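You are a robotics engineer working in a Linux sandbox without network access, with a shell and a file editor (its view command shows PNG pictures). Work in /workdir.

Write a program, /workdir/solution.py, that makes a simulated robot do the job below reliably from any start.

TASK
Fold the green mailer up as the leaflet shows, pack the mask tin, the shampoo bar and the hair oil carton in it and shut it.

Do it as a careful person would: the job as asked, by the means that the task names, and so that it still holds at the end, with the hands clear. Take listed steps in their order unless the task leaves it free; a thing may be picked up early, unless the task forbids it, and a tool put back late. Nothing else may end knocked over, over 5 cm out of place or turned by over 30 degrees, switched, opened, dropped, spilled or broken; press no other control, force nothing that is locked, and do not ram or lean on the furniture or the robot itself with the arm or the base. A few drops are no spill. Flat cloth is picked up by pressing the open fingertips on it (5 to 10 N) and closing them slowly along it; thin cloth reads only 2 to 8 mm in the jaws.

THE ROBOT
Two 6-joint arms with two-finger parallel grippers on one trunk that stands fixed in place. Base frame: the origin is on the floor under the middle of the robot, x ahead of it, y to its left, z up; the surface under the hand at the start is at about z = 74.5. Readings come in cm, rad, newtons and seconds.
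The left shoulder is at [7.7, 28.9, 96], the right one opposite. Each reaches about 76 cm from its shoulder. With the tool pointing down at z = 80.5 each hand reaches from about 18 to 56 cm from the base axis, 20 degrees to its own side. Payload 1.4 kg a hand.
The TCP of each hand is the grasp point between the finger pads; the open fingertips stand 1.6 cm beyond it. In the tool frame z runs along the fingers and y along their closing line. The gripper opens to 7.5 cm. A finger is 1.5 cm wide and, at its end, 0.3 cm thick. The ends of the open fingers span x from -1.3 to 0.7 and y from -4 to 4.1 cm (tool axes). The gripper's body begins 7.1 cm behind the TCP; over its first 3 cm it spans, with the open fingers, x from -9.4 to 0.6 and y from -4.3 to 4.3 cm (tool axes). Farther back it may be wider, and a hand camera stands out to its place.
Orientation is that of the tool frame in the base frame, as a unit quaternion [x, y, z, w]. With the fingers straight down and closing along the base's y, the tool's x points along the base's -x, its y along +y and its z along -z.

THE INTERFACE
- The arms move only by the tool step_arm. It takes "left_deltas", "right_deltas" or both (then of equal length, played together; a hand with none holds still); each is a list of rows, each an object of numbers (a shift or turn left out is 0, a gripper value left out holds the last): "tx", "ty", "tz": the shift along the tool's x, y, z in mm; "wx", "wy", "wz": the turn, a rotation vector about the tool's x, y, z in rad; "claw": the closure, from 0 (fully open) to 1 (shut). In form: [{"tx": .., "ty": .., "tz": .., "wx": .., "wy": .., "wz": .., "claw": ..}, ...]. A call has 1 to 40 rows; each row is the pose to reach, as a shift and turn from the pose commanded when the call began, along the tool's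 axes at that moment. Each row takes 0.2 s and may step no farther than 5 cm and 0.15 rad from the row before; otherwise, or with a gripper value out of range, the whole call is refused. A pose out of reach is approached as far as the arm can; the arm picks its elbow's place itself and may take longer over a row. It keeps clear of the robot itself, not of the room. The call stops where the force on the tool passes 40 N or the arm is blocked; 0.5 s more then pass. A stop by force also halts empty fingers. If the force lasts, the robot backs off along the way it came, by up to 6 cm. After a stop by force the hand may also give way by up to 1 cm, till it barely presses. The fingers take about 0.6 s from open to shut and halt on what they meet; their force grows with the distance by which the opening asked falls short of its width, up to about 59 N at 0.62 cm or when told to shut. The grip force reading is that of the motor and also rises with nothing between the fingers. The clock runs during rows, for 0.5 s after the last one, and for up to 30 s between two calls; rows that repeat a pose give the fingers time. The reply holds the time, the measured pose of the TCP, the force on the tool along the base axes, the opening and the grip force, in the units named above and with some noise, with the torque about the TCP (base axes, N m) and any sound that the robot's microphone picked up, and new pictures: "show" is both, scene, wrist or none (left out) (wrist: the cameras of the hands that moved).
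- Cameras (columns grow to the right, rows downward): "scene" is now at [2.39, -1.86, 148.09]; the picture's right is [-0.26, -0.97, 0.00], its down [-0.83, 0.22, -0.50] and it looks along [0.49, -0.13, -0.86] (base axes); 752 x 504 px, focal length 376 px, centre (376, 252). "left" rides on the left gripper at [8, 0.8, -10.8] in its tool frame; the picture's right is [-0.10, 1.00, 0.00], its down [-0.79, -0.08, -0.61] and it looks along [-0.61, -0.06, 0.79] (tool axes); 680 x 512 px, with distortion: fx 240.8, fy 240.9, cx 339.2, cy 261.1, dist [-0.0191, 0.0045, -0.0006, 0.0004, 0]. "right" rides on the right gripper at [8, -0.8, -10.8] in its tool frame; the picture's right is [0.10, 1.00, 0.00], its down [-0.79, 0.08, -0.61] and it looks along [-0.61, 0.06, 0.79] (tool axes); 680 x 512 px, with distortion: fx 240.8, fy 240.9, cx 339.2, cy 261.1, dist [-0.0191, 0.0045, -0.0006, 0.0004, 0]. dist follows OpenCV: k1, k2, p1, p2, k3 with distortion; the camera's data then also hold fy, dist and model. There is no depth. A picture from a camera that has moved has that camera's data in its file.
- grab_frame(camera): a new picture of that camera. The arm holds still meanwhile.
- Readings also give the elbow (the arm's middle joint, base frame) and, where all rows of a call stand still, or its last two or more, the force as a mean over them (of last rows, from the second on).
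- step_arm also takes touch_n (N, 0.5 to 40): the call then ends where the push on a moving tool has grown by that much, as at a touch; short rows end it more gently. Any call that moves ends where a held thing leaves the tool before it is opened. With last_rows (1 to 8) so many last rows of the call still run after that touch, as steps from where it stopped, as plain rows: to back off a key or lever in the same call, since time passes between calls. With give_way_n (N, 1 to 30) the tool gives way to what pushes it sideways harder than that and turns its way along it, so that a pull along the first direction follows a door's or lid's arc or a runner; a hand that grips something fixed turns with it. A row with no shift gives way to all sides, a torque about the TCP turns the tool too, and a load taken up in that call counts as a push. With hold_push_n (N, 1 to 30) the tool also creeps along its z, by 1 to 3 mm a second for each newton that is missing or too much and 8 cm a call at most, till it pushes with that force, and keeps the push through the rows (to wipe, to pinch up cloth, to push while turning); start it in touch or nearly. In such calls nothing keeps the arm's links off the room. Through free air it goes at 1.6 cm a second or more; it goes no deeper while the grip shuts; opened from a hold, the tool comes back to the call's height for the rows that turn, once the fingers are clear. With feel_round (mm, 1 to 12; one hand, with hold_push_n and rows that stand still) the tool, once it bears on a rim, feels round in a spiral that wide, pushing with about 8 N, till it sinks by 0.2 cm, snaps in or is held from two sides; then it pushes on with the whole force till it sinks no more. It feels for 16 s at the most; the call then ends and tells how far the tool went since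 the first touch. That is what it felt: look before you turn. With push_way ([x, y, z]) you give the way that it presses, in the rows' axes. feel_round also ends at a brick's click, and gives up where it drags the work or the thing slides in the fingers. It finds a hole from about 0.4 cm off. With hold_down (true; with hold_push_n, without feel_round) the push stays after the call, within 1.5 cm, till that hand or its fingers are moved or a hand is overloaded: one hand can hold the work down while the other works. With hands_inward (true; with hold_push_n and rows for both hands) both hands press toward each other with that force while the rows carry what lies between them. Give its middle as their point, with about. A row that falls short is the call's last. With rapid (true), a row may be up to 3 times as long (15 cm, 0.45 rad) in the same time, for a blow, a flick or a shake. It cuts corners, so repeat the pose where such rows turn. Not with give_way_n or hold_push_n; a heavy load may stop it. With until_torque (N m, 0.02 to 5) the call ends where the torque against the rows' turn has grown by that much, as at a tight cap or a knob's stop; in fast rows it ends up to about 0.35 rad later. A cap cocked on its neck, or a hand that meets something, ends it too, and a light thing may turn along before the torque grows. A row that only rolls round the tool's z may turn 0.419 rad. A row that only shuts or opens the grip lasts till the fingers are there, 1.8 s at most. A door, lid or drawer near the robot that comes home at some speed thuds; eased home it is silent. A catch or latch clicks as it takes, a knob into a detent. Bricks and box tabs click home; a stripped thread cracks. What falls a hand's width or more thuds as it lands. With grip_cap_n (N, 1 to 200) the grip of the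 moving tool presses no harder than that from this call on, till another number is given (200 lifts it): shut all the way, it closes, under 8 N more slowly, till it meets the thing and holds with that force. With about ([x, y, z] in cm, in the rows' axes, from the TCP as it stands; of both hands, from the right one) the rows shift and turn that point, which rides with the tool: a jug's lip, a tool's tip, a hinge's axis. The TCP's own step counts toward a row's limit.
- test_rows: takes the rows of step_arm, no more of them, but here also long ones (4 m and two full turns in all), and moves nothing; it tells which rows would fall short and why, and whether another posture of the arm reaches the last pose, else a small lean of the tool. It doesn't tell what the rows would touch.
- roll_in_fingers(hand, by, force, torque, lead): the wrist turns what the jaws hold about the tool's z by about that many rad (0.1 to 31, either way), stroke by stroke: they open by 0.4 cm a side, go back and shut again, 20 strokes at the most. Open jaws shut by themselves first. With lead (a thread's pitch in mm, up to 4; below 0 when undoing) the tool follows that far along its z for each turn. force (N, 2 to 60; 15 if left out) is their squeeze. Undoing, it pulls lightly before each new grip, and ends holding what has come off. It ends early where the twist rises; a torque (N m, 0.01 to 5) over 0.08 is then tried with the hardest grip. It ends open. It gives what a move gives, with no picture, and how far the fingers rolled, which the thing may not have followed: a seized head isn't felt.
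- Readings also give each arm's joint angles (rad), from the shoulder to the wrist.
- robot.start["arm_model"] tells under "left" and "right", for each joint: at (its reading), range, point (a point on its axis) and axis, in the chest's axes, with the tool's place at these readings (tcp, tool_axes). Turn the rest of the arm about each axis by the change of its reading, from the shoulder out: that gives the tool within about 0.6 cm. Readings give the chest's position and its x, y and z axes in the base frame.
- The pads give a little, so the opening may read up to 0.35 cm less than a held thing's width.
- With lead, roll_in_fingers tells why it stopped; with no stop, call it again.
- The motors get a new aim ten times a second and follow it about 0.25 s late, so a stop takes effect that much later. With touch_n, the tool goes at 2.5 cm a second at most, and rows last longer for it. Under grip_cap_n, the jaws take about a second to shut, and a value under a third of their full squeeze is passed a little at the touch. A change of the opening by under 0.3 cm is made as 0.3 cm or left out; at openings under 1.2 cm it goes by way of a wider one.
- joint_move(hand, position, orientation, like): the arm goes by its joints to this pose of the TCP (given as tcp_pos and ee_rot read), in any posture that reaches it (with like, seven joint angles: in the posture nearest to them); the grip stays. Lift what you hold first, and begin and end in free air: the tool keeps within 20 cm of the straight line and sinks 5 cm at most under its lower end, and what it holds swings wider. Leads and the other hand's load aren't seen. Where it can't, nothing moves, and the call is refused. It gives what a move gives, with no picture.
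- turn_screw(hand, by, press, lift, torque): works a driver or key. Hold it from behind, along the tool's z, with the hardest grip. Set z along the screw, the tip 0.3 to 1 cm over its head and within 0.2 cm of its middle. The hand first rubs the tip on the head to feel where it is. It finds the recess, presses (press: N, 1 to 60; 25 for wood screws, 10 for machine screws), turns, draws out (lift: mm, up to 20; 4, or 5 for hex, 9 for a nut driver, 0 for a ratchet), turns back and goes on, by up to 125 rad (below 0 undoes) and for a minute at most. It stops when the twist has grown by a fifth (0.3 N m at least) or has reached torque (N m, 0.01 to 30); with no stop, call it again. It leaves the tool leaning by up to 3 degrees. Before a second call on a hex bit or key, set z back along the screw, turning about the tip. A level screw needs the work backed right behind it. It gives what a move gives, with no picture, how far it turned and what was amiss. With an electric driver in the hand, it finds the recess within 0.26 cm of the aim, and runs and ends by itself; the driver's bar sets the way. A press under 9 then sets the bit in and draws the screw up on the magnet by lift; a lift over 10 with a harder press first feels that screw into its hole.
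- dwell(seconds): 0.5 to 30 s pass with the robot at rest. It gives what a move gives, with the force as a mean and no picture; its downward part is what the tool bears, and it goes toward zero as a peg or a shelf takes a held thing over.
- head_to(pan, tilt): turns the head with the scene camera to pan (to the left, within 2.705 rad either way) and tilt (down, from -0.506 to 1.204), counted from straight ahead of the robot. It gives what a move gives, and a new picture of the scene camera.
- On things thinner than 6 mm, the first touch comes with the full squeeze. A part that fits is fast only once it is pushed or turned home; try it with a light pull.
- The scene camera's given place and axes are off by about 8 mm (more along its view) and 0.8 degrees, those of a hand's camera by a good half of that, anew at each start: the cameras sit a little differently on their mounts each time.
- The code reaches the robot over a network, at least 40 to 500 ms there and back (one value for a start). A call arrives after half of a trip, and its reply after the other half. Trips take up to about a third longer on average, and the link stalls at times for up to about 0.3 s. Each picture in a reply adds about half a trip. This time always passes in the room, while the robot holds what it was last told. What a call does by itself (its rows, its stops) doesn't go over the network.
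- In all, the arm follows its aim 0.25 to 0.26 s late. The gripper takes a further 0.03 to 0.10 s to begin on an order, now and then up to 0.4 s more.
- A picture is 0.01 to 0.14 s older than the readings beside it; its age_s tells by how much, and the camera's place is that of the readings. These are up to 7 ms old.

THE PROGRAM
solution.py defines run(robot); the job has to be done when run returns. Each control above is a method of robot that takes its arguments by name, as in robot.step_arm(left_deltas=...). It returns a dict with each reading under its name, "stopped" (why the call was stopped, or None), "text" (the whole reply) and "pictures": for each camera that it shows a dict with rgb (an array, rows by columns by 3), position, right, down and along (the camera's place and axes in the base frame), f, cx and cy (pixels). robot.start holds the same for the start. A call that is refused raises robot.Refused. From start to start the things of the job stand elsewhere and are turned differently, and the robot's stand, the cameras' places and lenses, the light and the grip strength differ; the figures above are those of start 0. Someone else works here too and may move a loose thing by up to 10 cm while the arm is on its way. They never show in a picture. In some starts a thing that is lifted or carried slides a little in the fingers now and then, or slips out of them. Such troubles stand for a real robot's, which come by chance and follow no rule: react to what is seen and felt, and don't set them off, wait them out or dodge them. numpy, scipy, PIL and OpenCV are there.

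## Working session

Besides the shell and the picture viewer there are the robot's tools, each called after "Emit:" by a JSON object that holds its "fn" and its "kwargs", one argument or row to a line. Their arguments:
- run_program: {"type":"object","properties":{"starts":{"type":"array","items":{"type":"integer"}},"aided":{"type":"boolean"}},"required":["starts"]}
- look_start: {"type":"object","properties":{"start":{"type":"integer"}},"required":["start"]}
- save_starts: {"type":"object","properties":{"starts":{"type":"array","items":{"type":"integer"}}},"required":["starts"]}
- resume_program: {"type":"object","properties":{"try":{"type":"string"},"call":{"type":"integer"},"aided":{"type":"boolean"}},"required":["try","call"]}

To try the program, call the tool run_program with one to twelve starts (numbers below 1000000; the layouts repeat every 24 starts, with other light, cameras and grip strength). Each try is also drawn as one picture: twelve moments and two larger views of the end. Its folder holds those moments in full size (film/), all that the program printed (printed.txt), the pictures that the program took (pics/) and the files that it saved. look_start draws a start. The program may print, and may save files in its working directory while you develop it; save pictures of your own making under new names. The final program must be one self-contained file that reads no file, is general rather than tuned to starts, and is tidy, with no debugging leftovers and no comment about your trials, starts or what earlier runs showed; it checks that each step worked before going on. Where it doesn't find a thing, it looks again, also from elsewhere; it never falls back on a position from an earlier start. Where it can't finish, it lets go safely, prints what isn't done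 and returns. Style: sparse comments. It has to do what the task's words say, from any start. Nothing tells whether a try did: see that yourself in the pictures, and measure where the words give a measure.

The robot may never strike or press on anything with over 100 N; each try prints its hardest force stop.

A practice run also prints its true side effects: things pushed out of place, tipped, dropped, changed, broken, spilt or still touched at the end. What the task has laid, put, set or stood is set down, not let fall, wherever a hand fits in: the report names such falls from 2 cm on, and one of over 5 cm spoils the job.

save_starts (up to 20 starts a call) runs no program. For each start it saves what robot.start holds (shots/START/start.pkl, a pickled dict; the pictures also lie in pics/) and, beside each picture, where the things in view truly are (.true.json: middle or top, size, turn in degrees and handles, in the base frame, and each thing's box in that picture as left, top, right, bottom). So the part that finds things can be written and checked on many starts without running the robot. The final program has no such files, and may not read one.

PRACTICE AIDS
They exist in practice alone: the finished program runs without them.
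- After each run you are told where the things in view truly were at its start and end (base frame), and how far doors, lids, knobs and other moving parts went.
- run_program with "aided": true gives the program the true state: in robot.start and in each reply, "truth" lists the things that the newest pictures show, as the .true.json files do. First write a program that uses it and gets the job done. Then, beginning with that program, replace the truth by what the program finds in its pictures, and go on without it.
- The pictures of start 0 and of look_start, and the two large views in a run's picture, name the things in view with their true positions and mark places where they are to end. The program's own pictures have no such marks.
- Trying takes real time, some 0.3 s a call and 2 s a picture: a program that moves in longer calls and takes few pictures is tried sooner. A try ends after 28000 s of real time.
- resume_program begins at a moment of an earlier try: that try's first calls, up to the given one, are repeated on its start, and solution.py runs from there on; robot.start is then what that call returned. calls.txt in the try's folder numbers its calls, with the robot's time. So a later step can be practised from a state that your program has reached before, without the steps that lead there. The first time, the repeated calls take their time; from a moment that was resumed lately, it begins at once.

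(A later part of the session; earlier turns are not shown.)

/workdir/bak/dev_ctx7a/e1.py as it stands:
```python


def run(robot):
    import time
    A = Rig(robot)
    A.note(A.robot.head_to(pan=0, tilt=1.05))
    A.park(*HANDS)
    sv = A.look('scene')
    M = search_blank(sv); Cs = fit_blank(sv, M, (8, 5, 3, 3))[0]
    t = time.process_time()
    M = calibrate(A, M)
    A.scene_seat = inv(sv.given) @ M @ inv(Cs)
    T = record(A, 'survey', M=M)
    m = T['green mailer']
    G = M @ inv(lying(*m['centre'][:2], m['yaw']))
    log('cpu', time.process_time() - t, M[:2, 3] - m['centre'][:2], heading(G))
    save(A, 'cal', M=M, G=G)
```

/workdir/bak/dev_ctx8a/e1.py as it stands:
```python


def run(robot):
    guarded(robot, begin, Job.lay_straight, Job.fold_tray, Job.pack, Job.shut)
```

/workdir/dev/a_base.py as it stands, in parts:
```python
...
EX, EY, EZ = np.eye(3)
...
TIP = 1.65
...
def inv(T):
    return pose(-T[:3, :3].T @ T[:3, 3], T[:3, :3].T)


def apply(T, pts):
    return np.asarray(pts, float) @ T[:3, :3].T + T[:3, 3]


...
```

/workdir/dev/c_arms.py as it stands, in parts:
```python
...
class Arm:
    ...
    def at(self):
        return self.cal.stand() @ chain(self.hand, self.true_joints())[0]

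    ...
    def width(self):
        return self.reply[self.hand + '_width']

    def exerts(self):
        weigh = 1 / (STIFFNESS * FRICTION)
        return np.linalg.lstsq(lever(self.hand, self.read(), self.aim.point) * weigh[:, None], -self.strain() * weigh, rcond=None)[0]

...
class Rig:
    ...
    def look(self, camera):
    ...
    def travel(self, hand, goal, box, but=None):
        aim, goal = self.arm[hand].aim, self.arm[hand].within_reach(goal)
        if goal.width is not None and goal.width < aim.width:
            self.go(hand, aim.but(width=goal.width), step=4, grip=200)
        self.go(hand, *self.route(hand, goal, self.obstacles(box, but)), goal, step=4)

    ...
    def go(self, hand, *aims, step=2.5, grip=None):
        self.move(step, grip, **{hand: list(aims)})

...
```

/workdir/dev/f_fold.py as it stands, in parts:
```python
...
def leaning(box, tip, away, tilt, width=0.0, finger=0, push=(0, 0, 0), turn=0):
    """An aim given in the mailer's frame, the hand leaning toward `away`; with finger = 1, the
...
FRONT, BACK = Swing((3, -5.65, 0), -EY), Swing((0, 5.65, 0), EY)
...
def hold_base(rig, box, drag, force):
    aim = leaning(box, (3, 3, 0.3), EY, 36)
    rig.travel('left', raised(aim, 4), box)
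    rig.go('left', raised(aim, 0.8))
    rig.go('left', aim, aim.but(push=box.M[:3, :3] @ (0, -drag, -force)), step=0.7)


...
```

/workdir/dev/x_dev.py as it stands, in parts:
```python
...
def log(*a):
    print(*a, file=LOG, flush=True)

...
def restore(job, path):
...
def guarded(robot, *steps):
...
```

```bash
cd /workdir && cat dev/e_arrange.py dev/f_fold.py
```

```text
# ---------------------------------------------------------------- laying the blank straight

PIVOT = pose((0, 4.5, 0))
FLAP_PAIRS = [[(x, y, HALF_BOARD) for x, y in pair] for pair in (
    [(19.5, 0), (-19.5, 0)], [(11, 18), (-12, -8.8)], [(12, 8.8), (-12, -8.8)], [(13, 0), (-13, 0)],
    [(0, 25.5), (0, -8.8)], [(11, 18), (12, -8.8)], [(11, 18), (-19.5, 0)], [(11, 18), (-11, 18)])]


def work_places(table):
    """Where the mailer is worked on: first with its lid to the left, then with its front wall to the robot."""
    x, y = min(max(42, table.front + 9), table.back - 27.5), max(0, table.right + 52)
    return lying(x, y - 7, 0), lying(x, y, -90)


def turning(M, goal, table, share):
    """The flat blank's pose part of the way to a goal, kept off the leaflet and the wall."""
    T = blend(M @ PIVOT, goal @ PIVOT, share) @ inv(PIVOT)
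    rim = apply(T, SILHOUETTE)
    return shifted(T, [min(0, table.back - 2.5 - rim[:, 0].max()), max(0, table.right + 2.5 - rim[:, 1].min()), 0])


def rectangle(x0, x1, y0, y1):
    return np.array([(x0, y0, 0), (x1, y0, 0), (x1, y1, 0), (x0, y1, 0)])


def swept_areas(M, table):
    """Outlines of where the mailer and the hands will pass close over the table."""
    across, facing = work_places(table)
    shares = np.linspace(0, 1, 25)
    return ([apply(T, SILHOUETTE) for T in [M] + [turning(M, across, table, s) for s in shares]]
            + [apply(blend(across, facing, s), rectangle(-24, 24, -8, 9)) for s in shares[::2]]
            + [apply(across, rectangle(-5, 13, -18, 38)), apply(facing, rectangle(-37, 37, -9, 11))])


def distance_from(areas, points):
    outlines = [area[:, :2].astype(np.float32) for area in areas]
    return np.array([min(-cv2.pointPolygonTest(outline, p[:2], True) for outline in outlines) for p in np.asarray(points).tolist()])


def from_shoulder(hand, point):
    """The level distance and the way from a shoulder to a point."""
    d = np.array([point[0] - 6, point[1] - 30 * SIDE[hand], 0])
    return np.linalg.norm(d), unit(d)


def fingertip(hand, tip, push=(0, 0, 0), roll=0):
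    """Shut fingers on a point, leaning back toward the shoulder as far as the reach asks for."""
    distance, way = from_shoulder(hand, tip)
    lean = np.interp(distance, [40, 60, 72], [0, 34, 60])
    z = way * sind(lean) - EZ * cosd(lean)
    return Aim(tool(tip, z, rot(z, roll) @ -way), 0, push)


def drag(rig, tracks, force, roll=0):
    """Presses the fingertips on what lies under the starts of their tracks and draws it along them."""
    def each(aims):
        return {hand: [fingertip(hand, *aim, roll=roll) for aim in aims(track)] for hand, track in tracks.items()}
    down = -force * EZ
    rig.move(2, **each(lambda track: [(track[0] + 0.8 * EZ,)]))
    rig.move(0.7, **each(lambda track: [(track[0],), (track[0], down)]
                         + [(b, down + 0.38 * force * unit(b - a + 1e-6)) for a, b in zip(track, track[1:])] + [(track[-1], down)]))
    for hand in tracks: report(rig, hand, 'dragged')
    rig.move(1.5, **each(lambda track: [(track[-1],), (track[-1] + 5 * EZ,)]))


def slide_blank(rig, box, goal):
    """Turns and slides the flat blank toward a goal by two far-apart flaps, as far as one stroke of both hands goes."""
    turn = gap(box.M, goal)[1]
    stages = [box.M] + [turning(box.M, goal, rig.table, s) for s in np.linspace(0, min(1.2, 72 / max(turn, 1)), 9)[1:]]
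    best = (1, 0)
    for pair, sign, order in product(FLAP_PAIRS, (1, -1), (1, -1)):
        spots = dict(zip(HANDS, (np.array(pair) * [sign, 1, 1])[::order]))
        margins = []
        for T in stages:
            tips = {hand: apply(T, spot) for hand, spot in spots.items()}
            aims = {hand: fingertip(hand, tip) for hand, tip in tips.items()}
            parts = [capsules(hand, aim.T, 0) for hand, aim in aims.items()]
            margin = min(arm_gap(*parts) - 4, *(rig.wall_gap(p) - 2 for p in parts), *(tip[0] - rig.table.front - 3 for tip in tips.values()),
                         *(30 * rig.arm[hand].room(raised(aim, h)) - 3 for hand, aim in aims.items() for h in (0, 5)))
            if margin < 0:
                break
            margins.append(margin)
        best = max(best, (len(margins), min(margins + [3]) + np.linalg.norm(np.subtract(*pair)) / 5, spots), key=lambda option: option[:2])
    if best[0] < 2:
        raise Trouble('the hands cannot reach the blank')
    stages = stages[:best[0]]
    tracks = {hand: [apply(T, spot) for T in stages] for hand, spot in best[2].items()}
    for hand in HANDS:
        rig.travel(hand, fingertip(hand, tracks[hand][0] + 5 * EZ), box)
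    confirm(rig, 'right', box)
    drag(rig, tracks, 6)
    return Mailer(blend(box.M, stages[-1], 0.8), box.angle)


# ---------------------------------------------------------------- front and back wall, the lid lying to the left

def leaning(box, tip, away, tilt, width=0.0, finger=0, push=(0, 0, 0), turn=0):
    """An aim given in the mailer's frame, the hand leaning toward `away`; with finger = 1, the
    fingertip on that side is on the point."""
    spin = rot(EZ, turn)
    z, camera = spin @ -(away * sind(tilt) + EZ * cosd(tilt)), spin @ -EX
    y = finger * width / 2 * np.sign(np.cross(z, camera) @ away)
    return Aim(box.M @ tool(np.array(tip, float), z, camera, y), width, box.M[:3, :3] @ np.array(push, float), (0, y, TIP))


class Swing:
    """The places that a wall passes as it rises about its crease from lying along `out`."""

    def __init__(self, hinge, out):
        self.hinge, self.out = np.array(hinge, float), out

    def normal(self, angle):
        return EZ * cosd(angle) - self.out * sind(angle)

    def at(self, angle, radius, behind=0.0):
        return self.hinge + radius * (self.out * cosd(angle) + EZ * sind(angle)) - behind * self.normal(angle)


FRONT, BACK = Swing((3, -5.65, 0), -EY), Swing((0, 5.65, 0), EY)


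def raised(aim, height):
    return aim.but(T=shifted(aim.T, height * EZ), push=(0, 0, 0))


def lift_off(rig, hand, height=6):
    aim = rig.arm[hand].aim
    rig.go(hand, raised(aim, 0), raised(aim, height))


def hold_base(rig, box, drag, force):
    aim = leaning(box, (3, 3, 0.3), EY, 36)
    rig.travel('left', raised(aim, 4), box)
    rig.go('left', raised(aim, 0.8))
    rig.go('left', aim, aim.but(push=box.M[:3, :3] @ (0, -drag, -force)), step=0.7)


def start_front_wall(rig, box):
    """Butts the flat front wall's edge hard enough to carry it up by friction, so that it stays a little raised."""
    def finger(tip, push=(0, 0, 0)):
        return leaning(box, tip, -EY, 10, 1.5, 1, push, turn=20)
    start, edge = FRONT.at(0, 7.05), FRONT.at(0, 6.05)
    rig.travel('right', finger(start + 6 * EZ), box)
    confirm(rig, 'right', box)
    rig.go('right', finger(start + 0.7 * EZ))
    hold_base(rig, box, 6, 19)
    rig.go('right', finger(start), finger(start, (0, 0, -5)), finger(edge, (0, 4, -5)), finger(edge, (0, 14, -5)), step=0.7)
    rig.go('right', finger(edge, (0, 14, 0)), *[finger(FRONT.at(a, 6.05), (0, 14, 0.5 - a / 20)) for a in (12, 22, 34)], step=0.7)
    report(rig, 'right', 'flick', box.M)
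    rig.go('right', finger(FRONT.at(34, 6.5)), finger(FRONT.at(28, 9)))
    lift_off(rig, 'left')
    return box.folded({'front': 8})


def raise_front_wall(rig, box):
    """Runs an open finger under the raised edge and lifts the wall half way."""
    def finger(tip, push=(0, 0, 0)):
        return leaning(box, tip, -EY, 35, 2.5, 1, push)
    rig.travel('right', finger(FRONT.at(25, 9.5)), box)
    confirm(rig, 'right', box)
    hold_base(rig, box, 3, 18)
    rig.go('right', finger(FRONT.at(6, 7.5)))
    rig.go('right', finger(FRONT.at(1, 7.3), (0, 0, -1.5)), finger(FRONT.at(1, 5.8), (0, 2, -1.5)), finger(FRONT.at(5, 4.6), (0, 4, 0)),
           *[finger(FRONT.at(a, 5, 0.15), 4.5 * FRONT.normal(a)) for a in (20, 40, 60, 75, 88)], step=0.7)
    report(rig, 'right', 'raise', box.M)
    rig.go('right', finger(FRONT.at(60, 5, 0.15)), finger(FRONT.at(35, 8.5)), finger(FRONT.at(60, 12)), step=1.5)
    lift_off(rig, 'left')
    return box.folded({'front': 40})


def lift_front_wall(rig, box):
    return (start_front_wall if box.angle['front'] < 6 else raise_front_wall)(rig, box)


def fold_back_wall(rig, box, top=136):
    """Tips the blank by its front wall to get a hand under the lid, then holds the base and folds the back wall over."""
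    front, back, hold = box.angle['front'], box.angle['back'], leaning(box, (0, -1.5, 0.3), -EY, 52)

    def wedge(tip, tilt=60, push=(0, 0, 0)):
        return leaning(box, tip, EY, tilt, push=push)

    def presser(angle, behind=-0.3, push=0):
        return leaning(box, FRONT.at(angle, 4.8, behind) - 0.5 * EX, -EY, 10, push=(0, 0, -push))

    def finger(a, force):
        return wedge(BACK.at(a, 5.2, 0.45), np.interp(a, [60, 120], [60, 35]), force * BACK.normal(a))
    if back < 25:
        rig.travel('right', presser(front + 25, -3), box)
        confirm(rig, 'right', box)
        rig.travel('left', wedge((0, 30.7, 1)), box)
        rig.go('right', presser(front + 10), *[presser(a, push=2) for a in np.linspace(front, 0, 4)], presser(0, push=8), step=1)
        rig.go('left', wedge((0, 17, 1)), step=1.5)
        rig.go('right', presser(0), presser(front / 2), presser(front + 15), presser(front + 25, -3), step=1.2)
        rig.go('right', raised(hold, 4))
    else:
        rig.travel('left', wedge((0, 13, 1)), box)
        rig.travel('right', raised(hold, 4), box)
    rig.go('right', hold, hold.but(push=box.M[:3, :3] @ (0, 3, -18)), step=0.8)
    rig.go('left', wedge((0, 11.5, 1)), *[finger(a, 1.5 + a / 30) for a in np.linspace(30, top, 9)], step=1)
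    rig.wait(8)
    report(rig, 'left', 'back', box.M); truth(rig, 'over')
    rig.go('left', *[finger(a, max(0, (a - 75) / 11)) for a in np.linspace(top, 62, 6)], wedge((0, 16, 5), 55), step=1.5)
    lift_off(rig, 'right', 8)
    return box.folded({'back': 76, 'front': min(front, 32)})


def pinching(box, x, slant, camera, width=0.0, push=0, radius=2.6):
    """An aim with the fingers on both sides of the front wall, the hand slanting along it toward +x."""
    tip, up = box.point('front', x, -5.65 - radius), box.frames()['front'][:3, :3] @ -EY
    return Aim(box.M @ tool(tip, -(up * cosd(slant) + EX * sind(slant)), camera * EX), width, (0, 0, -push))


def stand_front_wall(rig, box, top=104):
    """Takes the half-raised front wall between the fingers and rolls it up about its crease."""
    low = max(box.angle['front'], 42)

    def grip(angle, width=0.0, push=0, radius=2.6):
        return pinching(box.folded({'front': angle}), -3, 0, -1, width, push, radius)
    rig.travel('right', grip(low, 4, radius=8.5), box)
    confirm(rig, 'right', box)
    rig.go('right', grip(low, 4), step=1.5)
    rig.go('right', grip(low + 8, 2, 1), grip(low + 14, 0, 4), step=0.6)
    rig.go('right', *[grip(a, 0, 7) for a in np.linspace(low + 14, top, 6)], step=1)
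    rig.wait(6)
    rig.go('right', *[grip(a, 0, 3) for a in np.linspace(top, 62, 5)], grip(62, 3), grip(62, 3, radius=9), step=1.2)
    return box.folded({'front': 59})


def take_front_wall(rig, hand, box, grip, push=0):
    rig.travel(hand, pinching(box, *grip, 2.4, radius=8.5), box)
    confirm(rig, hand, box)
    rig.go(hand, pinching(box, *grip, 2.4), step=1.5)
    rig.go(hand, pinching(box, *grip), pinching(box, *grip, push=push), step=0.7)
    if not 0.1 < rig.arm[hand].width() < 0.5:
        raise Trouble('the front wall is not between the fingers')


def leave_front_wall(rig, hand, box, grip):
    rig.go(hand, pinching(box, *grip), pinching(box, *grip, 2.4), step=0.7)
    rig.go(hand, pinching(box, *grip, 2.4, radius=9), step=1.5)


def shift_mailer(rig, box, goal):
    """Slides the mailer by its front wall as far toward a pose as one grip allows."""
    stages, best = [Mailer(blend(box.M, goal, s), box.angle) for s in np.linspace(0, 1, 13)], (1, 0)
    for hand, slant, camera in product(HANDS, (0, -30, 30), (1, -1)):
        grip, arm, rooms = (3 * np.sign(slant or SIDE[hand]), slant, camera), rig.arm[hand], []
        for stage in stages:
            aim = pinching(stage, *grip)
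            parts, room = capsules(hand, aim.T, 2.4), min(arm.room(aim), arm.room(pinching(stage, *grip, radius=9)))
            if room < 0.12 or rig.wall_gap(parts) < 2.5 or point_gaps(aim.T, 2.4, parts, stage.cloud(['lid', 'tuck', ('wing', 1), ('wing', -1)])).min() < 2:
                break
            rooms.append(room)
        if (len(rooms), min(rooms, default=0)) > best[:2]:
            best = len(rooms), min(rooms), hand, grip
    if best[0] < 2:
        raise Trouble('no hand can move the mailer')
    count, _, hand, grip = best
    take_front_wall(rig, hand, box, grip)
    rig.go(hand, *[pinching(stage, *grip) for stage in stages[:count]], step=1.2)
    leave_front_wall(rig, hand, stages[count - 1], grip)
    return stages[count - 1]


def move_mailer(rig, box, goal):
    return (slide_blank if box.angle['front'] < 20 else shift_mailer)(rig, box, goal)


# ---------------------------------------------------------------- the ends, the front wall facing the robot
# An end is told by s: 1 is the right one, -1 the left one.

def end_hand(s):
    return 'right' if s > 0 else 'left'


def roll_front_wall(rig, box, s, angle, push):
    stages = [box.folded({'front': a}) for a in np.linspace(box.angle['front'], angle, 4)]
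    rig.go(end_hand(s), *[pinching(stage, 4 * s, 40 * s, s, push=push) for stage in stages], step=1)
    return stages[-1]


def hold_front_wall(rig, box, s, angle=86, push=10):
    take_front_wall(rig, end_hand(s), box, (4 * s, 40 * s, s), 3)
    return roll_front_wall(rig, box, s, angle, push)


def release_front_wall(rig, box, s, angle):
    box = roll_front_wall(rig, box, s, angle, 3)
    leave_front_wall(rig, end_hand(s), box, (4 * s, 40 * s, s))
    return box


def touching(box, name, spot, R, force=0.0, off=0.0, width=0.0, finger=0):
    """An aim that brings a fingertip of the hand, oriented R, as near to a spot on a panel's outer face as it can come."""
    frame, point = box.frames()[name], (0, finger * (width / 2 + 0.1), TIP)
    normal, cover = frame[:3, 2], apply(frame, COVER[name])
    T = pose(apply(frame, (*spot, -0.4)) - R @ point, R)
    while gripper_gaps(T, width, cover).min() < HALF_BOARD:
        T = shifted(T, -0.05 * normal)
    return Aim(box.M @ shifted(T, -off * normal), width, box.M[:3, :3] @ normal * force, point)


def slanted(s, azimuth, tilt, roll):
    """A hand's orientation at the end s: leaning out (azimuth 0) or to the front (90),
    with the camera below it (roll 0) or round to the side."""
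    away = np.array([s * cosd(azimuth), -sind(azimuth), 0])
    z = -(away * sind(tilt) + EZ * cosd(tilt))
    return tool(np.zeros(3), z, rot(z, s * roll) @ (away * cosd(tilt) - EZ * sind(tilt)))[:3, :3]


def fold_ear(rig, box, name, top=150):
    (kind, s), hand = name, end_hand(name[1])

    def finger(a, force=0, off=0):
        R = slanted(s, np.interp(a, [0, 120], [0, 45]), 55, 90) if kind == 'back ear' else slanted(s, np.interp(a, [0, 60], [20, 0]), 47, 0)
        return touching(box.folded({name: a}), name, (13.9 * s, 8.8 if kind == 'back ear' else -8.8), R, force, off)
    rig.travel(hand, finger(box.angle[name], off=1), box)
    rig.go(hand, *[finger(a, 1.5 + a / 100 if kind == 'back ear' else 1.1 + a / 250) for a in np.linspace(box.angle[name], top, 11)], step=1)
    rig.wait(5)
    report(rig, hand, 'ear', box.M); truth(rig, 'over', hand)
    rig.go(hand, *[finger(a) for a in np.linspace(top, 68, 6)], finger(68, off=1.5), step=1.5)
    return box.folded({name: 85})


def fold_ears(rig, box, s):
    """Folds both ears at an end well past square, while the other hand holds the front wall."""
    rest = box.angle['front']
    box = observe(rig, hold_front_wall(rig, box, -s))
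    for name in ('back ear', s), ('front ear', s):
        if box.angle[name] < EAR_SET:
            box = fold_ear(rig, box, name)
    rig.park(box, end_hand(s))
    return release_front_wall(rig, box, -s, max(rest, 64))


def side_hand(s, out, forward):
    """A hand's orientation at the end s, closing across the side wall and leaning outward and to the front."""
    return rot(EX, forward) @ rot(EY, s * out) @ np.column_stack([-EY, -EX, -EZ])


def along_fingers(box, tip, R, width=0.0, back=0.0, push=0):
    return Aim(box.M @ pose(np.array(tip) - (TIP + back) * R[:, 2], R), width, (0, 0, -push))


def on_side(box, s, width=0.0, back=0.0):
    """An aim with the fingers on both sides of the ears or the wall at the end s."""
    return along_fingers(box, (9.5 * s, 0.6, 1.0), side_hand(s, 0, 36), width, back)


def clamp_walls(rig, box, s):
    """Stands the front and back wall upright and leaves the hand at the other end clamping both ears there."""
    hand, holder = end_hand(s), end_hand(-s)

    def on_ear(a, width=0.0, back=0.0):
        tip = box.folded({'back': a}).point(('back ear', s), 12.4 * s, 9)
        return along_fingers(box, tip, rot(EX, a - 90) @ side_hand(s, 0, 38), width, back)
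    start = box.angle['back']
    rig.travel(hand, on_ear(start, 3, 6), box)
    confirm(rig, hand, box)
    rig.go(hand, on_ear(start, 3), on_ear(start), step=1)
    rig.go(hand, *[on_ear(a) for a in np.linspace(start, 90, 5)], step=0.7)
    box = observe(rig, box.folded({'back': 88}))
    rig.travel(holder, on_side(box, -s, 3.4, 8), box)
    rig.go(holder, on_side(box, -s, 3.4), step=1.2)
    rig.settle(holder)
    rig.go(holder, on_side(box, -s), step=0.7, grip=6)
    report(rig, holder, 'ears', box.M)
    rig.go(hand, rig.arm[hand].aim.but(width=3), on_ear(90, 3, 7), step=1.2)
    box = hold_front_wall(rig, box, s, 90, 6)
    rig.go(holder, rig.arm[holder].aim, grip=200)
    return release_front_wall(rig, box, s, 87)


def side_finger(box, s, outer, upper, force=0.0):
    """The leading finger on the inner wall at a stage of rolling the side over."""
    turned, stage = outer + 2 * upper, box.folded({('outer', s): outer, ('top', s): upper, ('inner', s): upper})
    R = side_hand(s, np.interp(turned, [30, 110, 180], [58, 32, 0]), np.interp(turned, [20, 100], [0, 40]))
    width = np.interp(turned, [110, 170], [0, 7.3])
    if turned > 180:
        width = np.clip(9.97 - s * stage.point(('inner', s), 21.7 * s, -0.5, -0.4)[0] + np.interp(turned, [180, 220], [1.5, 0.25]), 0, 7.3)
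    return touching(stage, ('inner', s), (21.7 * s, -0.5), R, force, 0, width, s)


def roll_side(rig, box, s):
    """Gets a finger under the side flap while the other hand tips the mailer, and rolls the flap up and over the ears."""
    hand, holder = end_hand(s), end_hand(-s)
    hold, edge = rig.arm[holder].aim, np.array([-9.82 * s, 0, -HALF_BOARD])
    tipped = box.M @ pose(edge, rot(EY, -4 * s)) @ pose(-edge) @ inv(box.M)

    def wedge(x, z):
        return along_fingers(box, (x * s, -0.5, z), side_hand(s, 58, 0))
    rig.travel(hand, wedge(25, 1.5), box)
    rig.move(1, **{hand: wedge(24.5, 0.5), holder: hold.but(T=tipped @ hold.T, push=(0, 0, 0))})
    rig.go(hand, wedge(21.8, 0.6), side_finger(box, s, 11, 6), step=1)
    rig.go(holder, hold.but(T=inv(tipped) @ hold.T, push=(0, 0, -8)), step=0.5)
    rig.go(hand, *[side_finger(box, s, a, 12, 1.6) for a in np.linspace(20, 90, 8)], step=1)
    rig.go(holder, hold.but(push=(0, 0, -8)), step=0.5)
    observe(rig, box.folded({('outer', s): 90, ('top', s): 12, ('inner', s): 12}))
    rig.go(hand, *[side_finger(box, s, 90, b, np.interp(b, [20, 55, 75], [3, 3.5, 1])) for b in (20, 28, 36, 45, 52, 60, 66, 72, 78)], step=0.7)
    report(rig, hand, 'upper', box.M); truth(rig, 'upper', hand)


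def lock_side(rig, box, s):
    """Leans the gripper's heel on the rolled wall and squeezes it until both tabs click into their slots."""
    hand, R, heel = end_hand(s), side_hand(s, 0, 46), np.array([0.6, 0, -7.1])

    def pressing(z, width, force=0, y=-3.6):
        x = 9.3 - 0.3 * max(0, width - 1.3)
        return Aim(box.M @ pose(np.array([x * s, y, z]) - R @ heel, R), width, (0, 0, -force), heel)
    before = rig.clicks
    rig.go(hand, pressing(8, 3.2, y=-5), pressing(8, 3.2), pressing(7.1, 3.2), pressing(7, 3.2, 8), step=0.7)
    for force in (12, 16, 20, 22, 22, 22):
        rig.go(hand, pressing(6.9, 0, force), step=0.4)
        rig.go(hand, pressing(6.9, 1.3, force), step=0.4)
        report(rig, hand, force, box.M); truth(rig, 'lock', hand)
        if rig.clicks >= before + 2:
            break
    rig.go(hand, pressing(7, 2.2), pressing(7.6, 2.2), step=0.7)
    if rig.clicks < before + 2:
        raise Trouble('the tabs have not clicked into their slots')
    return box.folded({(name, s): 90 for name in ('outer', 'top', 'inner', 'front ear', 'back ear')})


def fold_side(rig, box, s):
    """Rolls one side over its ears and locks it, while the other hand holds the far end."""
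    holder = end_hand(-s)
    if not box.locked(-s):
        box = clamp_walls(rig, box, s)
    else:
        rig.travel(holder, on_side(box, -s, 2.6, 8), box)
        confirm(rig, holder, box)
        rig.go(holder, on_side(box, -s, 2.6), step=1.2)
        rig.go(holder, on_side(box, -s), step=0.7)
    box = observe(rig, box)
    roll_side(rig, box, s)
    box = lock_side(rig, box, s)
    rig.move(1.2, **{end_hand(e): [on_side(box, e, 2.6), on_side(box, e, 2.6, 9)] for e in (1, -1)})
    return box
```

```bash
cd /workdir && for s in 12 19; do echo "== $s"; ./lg 060 $s | cut -c1-420; done; ls runs/060_start12 | head -80
```

```text
== 12
calibration [41.54 -6.33] -137.2366952831022 0.48 [14, 14];table 26.5 69.5 -59.0 69.5;
== set the mask tin aside 128.7 |TROUBLE the mask tin has been moved; obs2 q0.99 [41.4 -6.2] -137; obs3 q0.98 [41.5 -6.3] -137;
== set the mask tin aside 182.7 | obs7 q0.98 [41.5 -6.3] -137;
== set the hair oil carton aside 235.0 | obs11 q0.98 [41.5 -6.2] -137;
== set the shampoo bar aside 283.1 | obs15 q0.98 [41.5 -6.3] -137;
== bring the mailer to its place 329.9 | obs16 q0.99 [40. -6.7] -90;
== bring the mailer to its place 368.2 | obs17 q0.98 [42.3 -5.8] -34;
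== bring the mailer to its place 406.8 | obs18 q0.98 [42.5 -6.7] -9;
== bring the mailer to its place 440.5 | obs19 q0.97 [42.4 -6.9] -3;
== lift the front wall 470.0 |STOP 496.9 stopped in row 8 (left hand): the force on the tool passed its limit at 40 N (the readings are from after the stop); the commanded pose is ;TROUBLE stopped in row 8 (left hand): the force on the tool passed its limit at 40 N (the readings are from after the stop); the commanded pose is now; obs20 q1.00 [42.4 -6.4] -3 LIW=21; obs21 q0.97 [42.4 -6.3] -3 LIW=1;
== lift the front wall 518.0 | flick r err [1.3 8.5 1.5] F [-1. -1. -1.] w 1.5 ; obs22 q0.97 [42.4 -6.5] -3;
== lift the front wall 560.2 | flick r err [1.2 8.5 1.5] F [-0. -1. -1.] w 1.5 ; obs23 q0.97 [42.4 -6.6] -3;
== lift the front wall 600.0 | flick r err [1.2 8.4 1.6] F [-0. -1. -2.] w 1.5 ; obs24 q0.97 [42.5 -6.7] -3;
== lift the front wall 638.9 | flick r err [1.2 8.4 1.5] F [-1. -1. -1.] w 1.5 ; obs25 q0.97 [42.5 -6.8] -3;
== lift the front wall 677.5 | flick r err [1.4 8.3 1.6] F [-1. -1. -1.] w 1.5 ; obs26 q0.97 [42.5 -6.9] -3;
== lift the front wall 718.7 | flick r err [1.2 8.4 1.6] F [-0. -1. -1.] w 1.5 ; obs27 q0.97 [42.5 -6.9] -3;
== lift the front wall 759.1 | flick r err [1.2 8.4 1.6] F [-0. -0. -2.] w 1.5 ; obs28 q0.97 [42.5 -7. ] -3;
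== lift the front wall 799.8 | flick r err [1.3 8.4 1.5] F [-1. -1. -1.] w 1.5 ; obs29 q0.98 [42.6 -7.1] -3;
== lift the front wall 840.1 | flick r err [1.3 8.4 1.6] F [-0. -1. -2.] w 1.5 ; obs30 q0.98 [42.6 -7.2] -3;FAILED 879.5 Traceback (most recent call last):; File "solution.py", line 2104, in guarded; for step in steps: step(job); ~~~~^^^^^; File "solution.py", line 1947, in fold_tray; until('lift the front wall', lambda: folded(28, 'front')() or folded(25, 'back')(), lift_front_wall, tries=10, place=across); ~~~~~^^^
== 19
calibration [44.34 0.56] -75.60578462911685 0.56 [14, 14];table 28.0 82.0 -63.5 69.5;
== set the shampoo bar aside 102.2 | obs4 q0.99 [44.4 0.6] -76;
== bring the mailer to its place 145.6 |STOP 171.2 stopped in row 5 (left hand): the force on the tool passed its limit at 40 N (the readings are from after the stop); the commanded pose is ;TROUBLE stopped in row 5 (left hand): the force on the tool passed its limit at 40 N (the readings are from after the stop); the commanded pose is now; obs5 q0.99 [42.7 -3.9] -28; obs6 q0.98 [42.8 -3.7] -28;
== bring the mailer to its place 195.0 | obs7 q0.99 [41.7 -6.2] -8;
== bring the mailer to its place 225.5 | obs8 q0.99 [42. -6.9] -3;
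== lift the front wall 250.2 | flick r err [-0.8 -0.4 -0.1] F [ 1. 15. -2.] w 1.61 ; obs9 q0.99 [42. -7.] -3 FW=9;
== lift the front wall 285.2 | raise r err [-0.7 -0.4 -0.6] F [1. 5. 1.] w 2.55 ; obs10 q0.90 [42. -7.] -3 FW=39;
== fold the back wall up 324.2 | back l err [-0.4 -0.4 -0.2] F [ 0. -3. -4.] w 0.0 ; obs11 q0.85 [42.2 -7.3] -4 FW=29 BW=77;
== fold the front wall up 386.2 | obs12 q0.96 [42.2 -7.3] -4 FW=59 BW=73;
== bring the mailer to its place 420.5 | obs13 q0.96 [41.6 -2.9] -61 BW=70;
== bring the mailer to its place 446.8 | obs14 q0.92 [41.7 -0. ] -90;
== fold the ears in 467.9 | obs15 q0.97 [41.6 0.1] -89 FW=86; ear l err [-0.2 0.6 0.4] F [ 1. 2. -1.] w 0.0 ; ear l err [-0. -1.1 -0.1] F [ 1. -0. -2.] w 0.0 ; obs16 q0.93 [41.6 0.2] -89 FW=59 BW=60 LFE=94 LBE=85;
== fold the ears in 547.6 | obs17 q0.97 [41.6 0.3] -89 FW=85; ear r err [-0.1 0.1 -0.1] F [-0. 1. 1.] w 0.0 ; ear r err [-0.2 -1.5 -0.2] F [-0. 0. 0.] w 0.0 ; obs18 q0.96 [41.5 0.2] -89 FW=60 RFE=96 RBE=89;
== roll a side wall in 624.1 | obs19 q0.77 [41.3 0.5] -88 FW=57 BW=87; ears r err [-0.2 0. 0.1] F [ 0. 0. -0.] w 0.21 ; obs20 q0.89 [41.2 0.4] -87 FW=88 RFE=93; obs21 q0.91 [40.8 0.6] -88 FW=91 LBE=80/90 LOW=90 LWT=12 LIW=13; upper l err [ 0. -0.2 0.2] F [-1. 1. -2.] w 3.39 ;EXTRA 728.5 heard click, click; 12 l err [-0.2 -0.5 0.2] F [ 1. 3. -15.] w 1.29 ; obs22 q0.97 [41.3 0.6] -91 RFE=87 LFE=90 LBE=90 LWT=90 LIW=90;
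== roll a side wall in 743.0 | obs23 q0.92 [41.4 0.6] -91; obs24 q0.83 [41.5 0.7] -90 RFE=83/90 ROW=91 RWT=13 RIW=10; upper r err [-0.1 -0.4 0. ] F [ 0. 2. -3.] w 3.46 ;EXTRA 787.9 heard click, click; 12 r err [ 0.1 -0.6 0.1] F [ -0. 3. -14.] w 1.29 ; obs25 q0.95 [41.8 0.8] -89 RFE=90 RWT=90/88 RIW=90;
== pack the mask tin 801.8 | obs28 q0.94 [41.8 0.8] -89; inside mask tin 1.0 [-0.1 -0.4];
== pack the shampoo bar 844.6 | obs31 q0.94 [41.8 0.8] -89; inside mask tin 0.96 [-0.1 0. ]; inside shampoo bar 1.0 [-0.3 0.1];
== pack the hair oil carton 890.8 |TROUBLE the hair oil carton has been moved; obs33 q0.96 [41.7 0.7] -89; obs34 q0.96 [41.8 0.8] -89; inside mask tin 0.98 [0. 0.]; inside shampoo bar 1.0 [-0.1 0. ];
== pack the hair oil carton 919.2 |TROUBLE the hair oil carton has been moved; obs36 q0.93 [41.7 0.8] -89; obs37 q0.95 [41.8 0.8] -89; inside mask tin 0.96 [0. 0.]; inside shampoo bar 1.0 [0. 0.1];
== pack the hair oil carton 949.7 |TROUBLE the hair oil carton has been moved; obs39 q0.92 [41.7 0.7] -89; obs40 q0.95 [41.7 0.7] -89; inside mask tin 0.97 [0. 0.]; inside shampoo bar 1.0 [ 0. -0.1];
== pack the hair oil carton 984.0 |TROUBLE the hair oil carton has been moved; obs42 q0.92 [41.7 0.7] -90; obs43 q0.95 [41.8 0.8] -89; inside mask tin 0.94 [0. 0.1]; inside shampoo bar 1.0 [0. 0.1];
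== pack the hair oil carton 1014.5 |TROUBLE the hair oil carton has been moved; obs45 q0.93 [41.8 0.8] -90; obs46 q0.95 [41.8 0.8] -89; inside mask tin 0.95 [0. 0.]; inside shampoo bar 1.0 [ 0. -0.1];
== pack the hair oil carton 1042.7 |VISION FAIL hair oil carton rec 47 1 None [66.62 17.81 75.7 ];TROUBLE the hair oil carton has been moved; obs48 q0.93 [41.8 0.7] -90; obs49 q0.95 [41.8 0.8] -89 lid=3; inside mask tin 0.95 [ 0. -0.1]; inside shampoo bar 1.0 [0.1 0. ];FAILED 1070.5 Traceback (most recent call last):; File "solution.py", line 2104, in guarded; for step in steps: step(job); ~~~~^^^^^; File "solution.p
calls.txt
cp_120.pkl
cp_148.pkl
cp_174.pkl
cp_188.pkl
cp_200.pkl
cp_211.pkl
cp_222.pkl
cp_242.pkl
cp_259.pkl
cp_274.pkl
cp_289.pkl
cp_304.pkl
cp_319.pkl
cp_334.pkl
cp_349.pkl
cp_364.pkl
cp_379.pkl
cp_68.pkl
cp_91.pkl
film
film.png
log.txt
pics
printed.txt
rec_001.pkl
rec_002.pkl
rec_003.pkl
rec_004.pkl
rec_005.pkl
rec_006.pkl
rec_007.pkl
rec_008.pkl
rec_009.pkl
rec_010.pkl
rec_011.pkl
rec_012.pkl
rec_013.pkl
rec_014.pkl
rec_015.pkl
rec_016.pkl
rec_017.pkl
rec_018.pkl
rec_019.pkl
rec_020.pkl
rec_021.pkl
rec_022.pkl
rec_023.pkl
rec_024.pkl
rec_025.pkl
rec_026.pkl
rec_027.pkl
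rec_028.pkl
rec_029.pkl
rec_030.pkl
solution.py
```

```bash
cd /workdir && cat dev/d_calib.py && sed -n '222,260p' runs/060_start12/calls.txt | cut -c1-200
```

```text
# ---------------------------------------------------------------- calibration on the flat blank

def solve_calibration(cals, sightings, fingers, M):
    """Fits both arms and the blank's place to the hand cameras' sightings of the blank and of their own fingers."""
    data = {}
    for hand in HANDS:
        rows = []
        for view, C, H in sightings[hand]:
            q = joints(hand, view.read)[0]
            spread = np.linalg.inv(H) * 0.4 ** 2 + np.diag([0.05] * 3 + [0.09] * 3) ** 2
            rows.append((q, weight_torques(hand, q), view.slack, inv(view.read) @ view.given, C, np.linalg.inv(np.linalg.cholesky(spread))))
        data[hand] = [np.array(column) for column in zip(*rows)]

    def misses(x):
        cals['left'].x, cals['right'].x = x[:24], x[24:48]
        out = [(x[:48] - np.tile(Calibration.PRIOR, 2)) / np.tile(Calibration.SPREAD, 2)]
        for hand, cal in cals.items():
            q, torques, slack, mount, C, weigh = data[hand]
            tips, pixels = fingers[hand]
            E = C @ inv(lying(*x[48:])) @ cal.stand() @ chain(hand, q + cal.slip(torques, slack))[0] @ mount @ cal.seat()
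            out.append((weigh @ np.c_[E[:, :3, 3], np.degrees(rotvec(E[:, :3, :3]))][..., None]).ravel())
            out.append((sightings[hand][0][0].pixels(apply(inv(mount[0] @ cal.seat()), tips)) - pixels).ravel() / 0.5)
        return np.concatenate(out)

    x = np.r_[cals['left'].x, cals['right'].x, M[:2, 3], heading(M)]
    for k in range(12):
        r = misses(x)
        J = np.array([(misses(x + 1e-5 * e) - r) / 1e-5 for e in np.eye(len(x))]).T
        w = (1 + (r / (30 if k < 3 else 2.5)) ** 2) ** -0.5
        x = x - np.linalg.lstsq(J * w[:, None], r * w, rcond=None)[0]
    return lying(*x[48:]), np.median(np.abs(misses(x)[48:]))


def finger_ends(width):
    return np.array([[0.58, -width / 2 - 0.18, 1.58], [0.58, width / 2 + 0.18, 1.58]])


def fingertip_pixels(light, guess):
    """The end of each dark finger near its guessed pixel, in a picture of brightness."""
    found = []
    for u, v in np.round(guess).astype(int):
        patch = cv2.resize(light[v - 30:v + 40, u - 35:u + 35].astype(np.float32), None, fx=6, fy=6, interpolation=cv2.INTER_CUBIC)
        dark, bright = np.percentile(patch, 5), np.median(patch[:120])
        for _ in range(2):
            _, labels = cv2.connectedComponents((patch < (dark + bright) / 2).astype(np.uint8))
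            rows, cols = np.nonzero(labels == np.bincount(labels[-1], labels[-1] > 0).argmax())
            top, col = rows.min(), cols[rows < rows.min() + 9].mean()
            bright = np.median(patch[max(0, top - 30):max(1, top - 10), max(0, int(col) - 20):int(col) + 20])
        found.append([u - 35 + (col + 0.5) / 6 - 0.5, v - 30 + top / 6 - 0.5])
    return np.array(found)


def viewpoints(rig, hand, M):
    """Varied poses above the blank from which the hand's camera sees much of it."""
    s, arm, rng = SIDE[hand], rig.arm[hand], np.random.default_rng(0)
    view = rig.look(hand)
    mount, outline = inv(arm.at()) @ view.T, apply(M, blank_outline()[0])
    for k in range(3000):
        if k % 3:
            R = rot(EZ, -s * rng.uniform(-40, 120)) @ rot(EY, rng.uniform(-45, 25)) @ rot(EX, rng.uniform(-40, 40)) @ DOWN
        else:
            R = rot(EX, -s * rng.uniform(30, 55)) @ rot(EZ, -s * rng.uniform(-90, 110)) @ DOWN
        T = pose([rng.uniform(32, 52), s * rng.uniform(-12, 24), rng.uniform(82, 90)], R)
        P = apply(inv(T @ mount), outline)
        uv = view.pixels(P)
        seen = (P[:, 2] > 4) & (np.linalg.norm(P, axis=1) < 38) & (uv > 15).all(1) & (uv < [665, 330]).all(1)
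        if seen.mean() > 0.4 and arm.room(Aim(T)) > 0.1 and gap(T, arm.aim.T)[1] > 25 and rig.clear(hand, [T], floor=TABLE + 4.5):
            yield T


def find_blank(view):
    """The flat blank's pose in camera axes, or None."""
    M = search_blank(view)
    fit = None if M is None else fit_blank(view, M, (8, 5, 3, 3))
    return fit[0] if fit else None


def calibrate(rig, count=14):
    """Calibrates both arms and all cameras on the flat blank. Returns its pose, or None if it was moved meanwhile."""
    scene = rig.look('scene')
    seen, sightings, fingers = find_blank(scene), {h: [] for h in HANDS}, {}
    if seen is None:
        return None
    M = lying(*(scene.T @ seen)[:2, 3], heading(scene.T @ seen))
    for hand in HANDS:
        for _, T in zip(range(2 * count), viewpoints(rig, hand, M)):
            rig.go(hand, Aim(T, 7.5), step=4)
            view = rig.look(hand)
            fit = fit_blank(view, M)
            sightings[hand] += [(view, *fit)] if fit else []
            if len(sightings[hand]) == count:
                break
        rig.go(hand, aside(hand), step=4)
        if len(sightings[hand]) < count // 2:
            return None
        view, tips = sightings[hand][0][0], finger_ends(rig.arm[hand].width())
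        light = np.percentile([sighting[0].rgb.max(2) for sighting in sightings[hand]], 75, axis=0)
        fingers[hand] = tips, fingertip_pixels(light, view.pixels(apply(inv(view.given) @ view.read, tips)))
    again = find_blank(rig.look('scene'))
    if again is None or gap(seen, again)[0] > 0.4:
        return None
    fitted, miss = solve_calibration({h: rig.arm[h].cal for h in HANDS}, sightings, fingers, M)
    log('calibration', M[:2, 3], heading(M), round(miss, 2), [len(v) for v in sightings.values()])
    rig.scene_seat = inv(scene.given) @ M @ inv(again)
    for arm in rig.arm.values():
        arm.cal.frame = M @ inv(fitted)
        arm.aim = Aim(arm.at(), arm.aim.width)
    return M
222 471.6 s grab_frame
223 477.4 s step_arm
224 477.7 s grab_frame
225 479.6 s step_arm
226 484.3 s step_arm
227 485.7 s step_arm
228 489.8 s step_arm
229 494.2 s step_arm
230 496.9 s step_arm
231 498.5 s step_arm
232 499.6 s step_arm
233 501.8 s step_arm
234 503.9 s step_arm
235 504.4 s grab_frame
236 505.0 s grab_frame
237 505.5 s grab_frame
238 514.0 s step_arm
239 518.0 s step_arm
240 518.4 s grab_frame
241 519.0 s grab_frame
242 519.7 s grab_frame
243 522.9 s step_arm
244 526.6 s step_arm
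245 527.1 s grab_frame
246 529.0 s step_arm
247 530.3 s step_arm
248 534.7 s step_arm
249 536.0 s step_arm
250 540.3 s step_arm
251 545.0 s step_arm
252 547.6 s step_arm
253 549.8 s step_arm
254 552.2 s step_arm
255 556.5 s step_arm
256 560.2 s step_arm
257 560.7 s grab_frame
258 561.2 s grab_frame
259 561.8 s grab_frame
260 568.1 s step_arm
```

View /workdir/runs/060_start12/film.png

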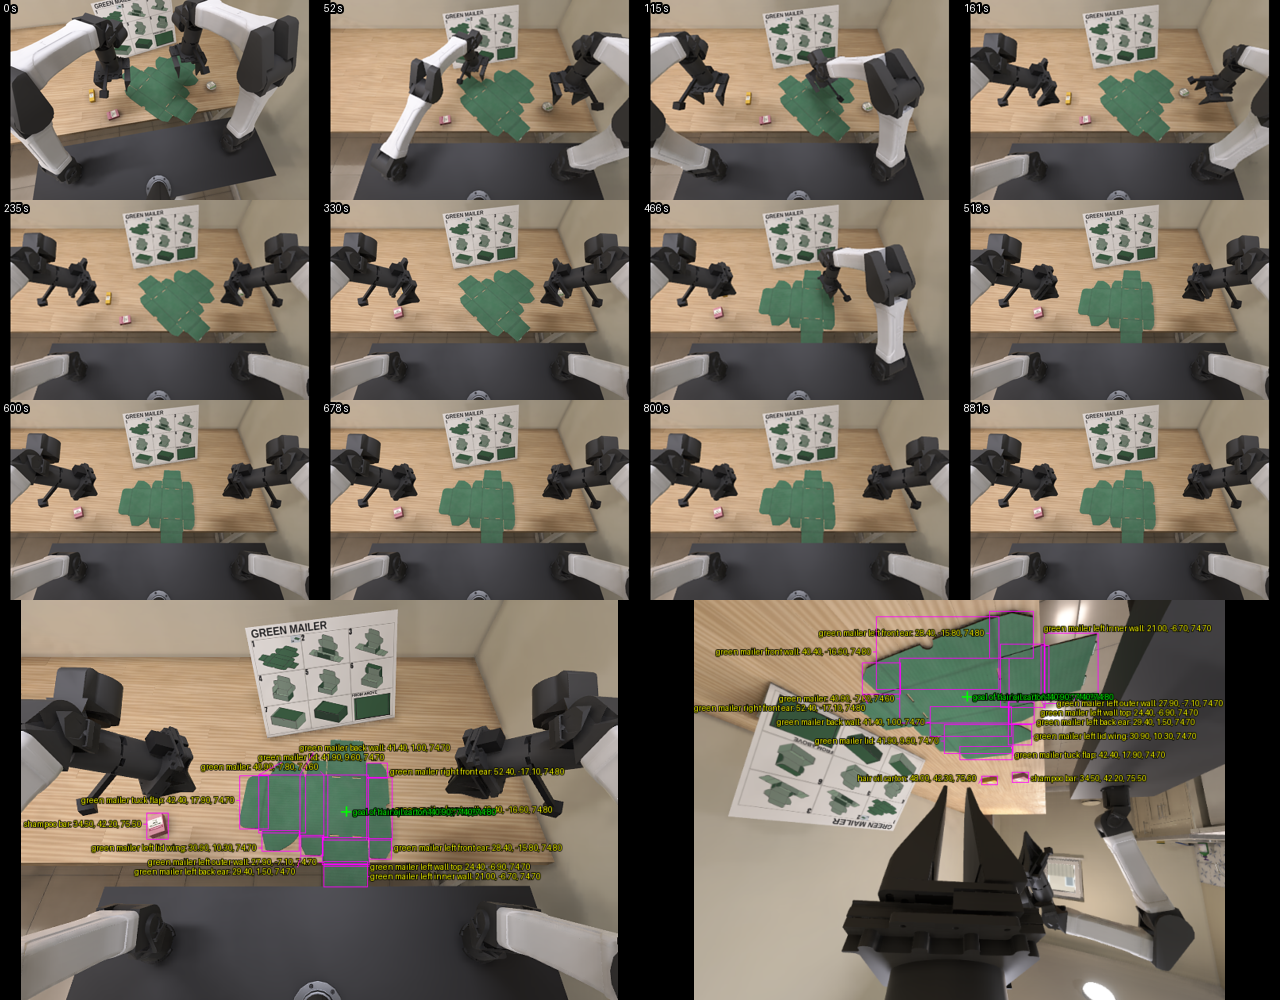

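```bash
cd /workdir && cat mk.sh dev/e1.py && cat > dev/e2.py <<'EOF'


def state(rig, box, tag):
    arm = rig.arm['right']
    D = inv(box.M) @ arm.at()
    rig.robot.truth = {}
    v = rig.look('right')
    T = rig.robot.truth
    fw = T.get('green mailer front wall', {}).get('now')
    w = arm.width()
    tips = apply(D, [[0, -w / 2, TIP], [0, w / 2, TIP]])
    log(tag, 'tips', tips.round(2).tolist(), 'z', D[:3, 2].round(2), 'F', (arm.exerts() @ box.M[:3, :3]).round(0), 'FW', fw, 'L', apply(inv(box.M) @ rig.arm['left'].at(), [0, 0, TIP]).round(2), rig.reply['left_wrist_force'])
    cv2.imwrite(f'v_{tag}.png', v.rgb[..., ::-1])

def exp(job):
    restore(job, '060_start12/cp_222')
    rig, box = job.rig, job.box
    def finger(tip, push=(0, 0, 0)):
        return leaning(box, tip, -EY, 10, 1.5, 1, push, turn=20)
    start, edge = FRONT.at(0, 7.05), FRONT.at(0, 6.05)
    rig.travel('right', finger(start + 6 * EZ), box)
    rig.go('right', finger(start + 0.7 * EZ))
    hold_base(rig, box, 6, 19)
    state(rig, box, 'a')
    rig.go('right', finger(start), finger(start, (0, 0, -5)), step=0.7)
    state(rig, box, 'b')
    for f in (4, 7, 10, 14):
        rig.go('right', finger(edge, (0, f, -5)), step=0.7)
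        state(rig, box, f'c{f}')
    rig.go('right', finger(edge, (0, 14, 0)), step=0.7)
    state(rig, box, 'd')
    for a in (4, 8, 12):
        rig.go('right', finger(FRONT.at(a, 6.05), (0, 14, 0.5 - a / 20)), step=0.7)
        state(rig, box, f'e{a}')

def run(robot):
    guarded(robot, exp)
EOF
./mk.sh e2
```

```text
#!/bin/sh
cd /workdir; cat dev/[a-w]_*.py dev/x_dev.py dev/$1.py > solution.py


def run(robot):
    guarded(robot, begin, Job.clear_table, Job.fold_tray, Job.pack, Job.shut)
```

Emit:
{"fn": "resume_program", "kwargs": {
  "try": "060_start12",
  "call": 222,
  "aided": true
}}

```text
start 12: the program ran to its end; ended at 507 s after 24 calls; force stops 0; side effects: mailer is still touched; mailer front is still touched; picture: runs/061_start12/film.png
truly, at the start (base frame, cm): green mailer middle [39.8, -6.8, 74.6], turned -137.0 degrees; mask tin middle [37.5, -36.4, 75.7], turned 110.0 degrees; green mailer inside top [40.1, -7.1, 74.8], turned -137.0 degrees; shampoo bar middle [30.3, 17.2, 75.5], turned 12.0 degrees; hair oil carton middle [43.0, 27.8, 75.6], turned -85.0 degrees; green mailer right back ear middle [36.8, -21.3, 74.6], turned to 0.0 degrees (shut 90.0, open 0.0); green mailer right outer wall middle [30.2, -15.6, 74.6], turned to -0.0 degrees (shut 90.0, open 0.0); green mailer right wall top middle [27.7, -18.0, 74.6], turned to 0.0 degrees (shut 90.0, open 0.0); green mailer right inner wall middle [25.1, -20.3, 74.6], turned to 0.0 degrees (shut 90.0, open 0.0); green mailer left front ear middle [42.8, 7.7, 74.6], turned to -0.0 degrees (shut 90.0, open 0.0); green mailer front wall middle [33.9, -0.3, 74.6], turned to 0.0 degrees (shut 90.0, open 0.0); green mailer right lid wing middle [43.5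, -27.1, 74.6], turned to 0.0 degrees (shut 90.0, open 0.0); green mailer back wall middle [45.8, -13.3, 74.6], turned to -0.0 degrees (shut 90.0, open 0.0); green mailer right front ear middle [25.1, -8.5, 74.6], turned to -0.0 degrees (shut 90.0, open 0.0); green mailer lid middle [51.6, -19.6, 74.6], turned to -0.0 degrees (shut 90.0, open 0.0); green mailer left outer wall middle [49.4, 2.0, 74.6], turned to -0.0 degrees (shut 90.0, open 0.0)
truly, at the end (base frame, cm): green mailer middle [40.7, -7.3, 74.6], turned -3.0 degrees; mask tin middle [45.8, -44.6, 75.7], turned 99.0 degrees; green mailer inside top [40.8, -6.9, 74.8], turned -3.0 degrees; shampoo bar middle [34.5, 42.2, 75.5], turned 113.0 degrees; hair oil carton middle [48.0, 42.3, 75.6], turned -74.0 degrees; green mailer front wall middle [40.3, -16.0, 75.1], turned to 8.2 degrees (shut 90.0, open 0.0); green mailer back wall middle [41.2, 1.5, 74.6], turned to 0.0 degrees (shut 90.0, open 0.0); green mailer right front ear middle [52.2, -16.6, 75.1], turned to 0.0 degrees (shut 90.0, open 0.0); green mailer right back ear middle [53.2, 0.7, 74.7], turned to 0.1 degrees (shut 90.0, open 0.0); green mailer right outer wall middle [53.7, -8.0, 74.7], turned to 0.0 degrees (shut 90.0, open 0.0); green mailer lid middle [41.7, 10.1, 74.7], turned to -0.0 degrees (shut 90.0, open 0.0); green mailer right wall top middle [57.2, -8.2, 74.7], turned to -0.1 degrees (shut 90.0, open 0.0); green mailer left front ear middle [28.3, -15.3, 75.1], turned to 0.1 degrees (shut 90.0, open 0.0); green mailer left back ear middle [29.2, 2.0, 74.7], turned to 0.2 degrees (shut 90.0, open 0.0); green mailer right lid wing middle [52.7, 9.6, 74.7], turned to 0.2 degrees (shut 90.0, open 0.0); green mailer left outer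 wall middle [27.7, -6.6, 74.7], turned to 0.0 degrees (shut 90.0, open 0.0)
truly, parts that move: green mailer right back ear turns from 90 (shut) to 0 (open) degrees: 0 at the start, 0 to 0.1 on the way, 0.1 at the end; green mailer right outer wall turns from 90 (shut) to 0 (open) degrees: -0 at the start, -0 to -0 on the way, 0 at the end; green mailer right wall top turns from 90 (shut) to 0 (open) degrees: 0 at the start, -0.2 to 0.2 on the way, -0.1 at the end; green mailer right inner wall turns from 90 (shut) to 0 (open) degrees: 0 at the start, 0 to 0.2 on the way, 0.1 at the end; green mailer left front ear turns from 90 (shut) to 0 (open) degrees: -0 at the start, -0 to 0.1 on the way, 0.1 at the end; green mailer front wall turns from 90 (shut) to 0 (open) degrees: 0 at the start, 0 to 8.2 on the way, 8.2 at the end; green mailer right lid wing turns from 90 (shut) to 0 (open) degrees: 0 at the start, 0 to 0.2 on the way, 0.2 at the end; green mailer back wall turns from 90 (shut) to 0 (open) degrees: -0 at the start, -0 to -0 on the way, 0 at the end
```

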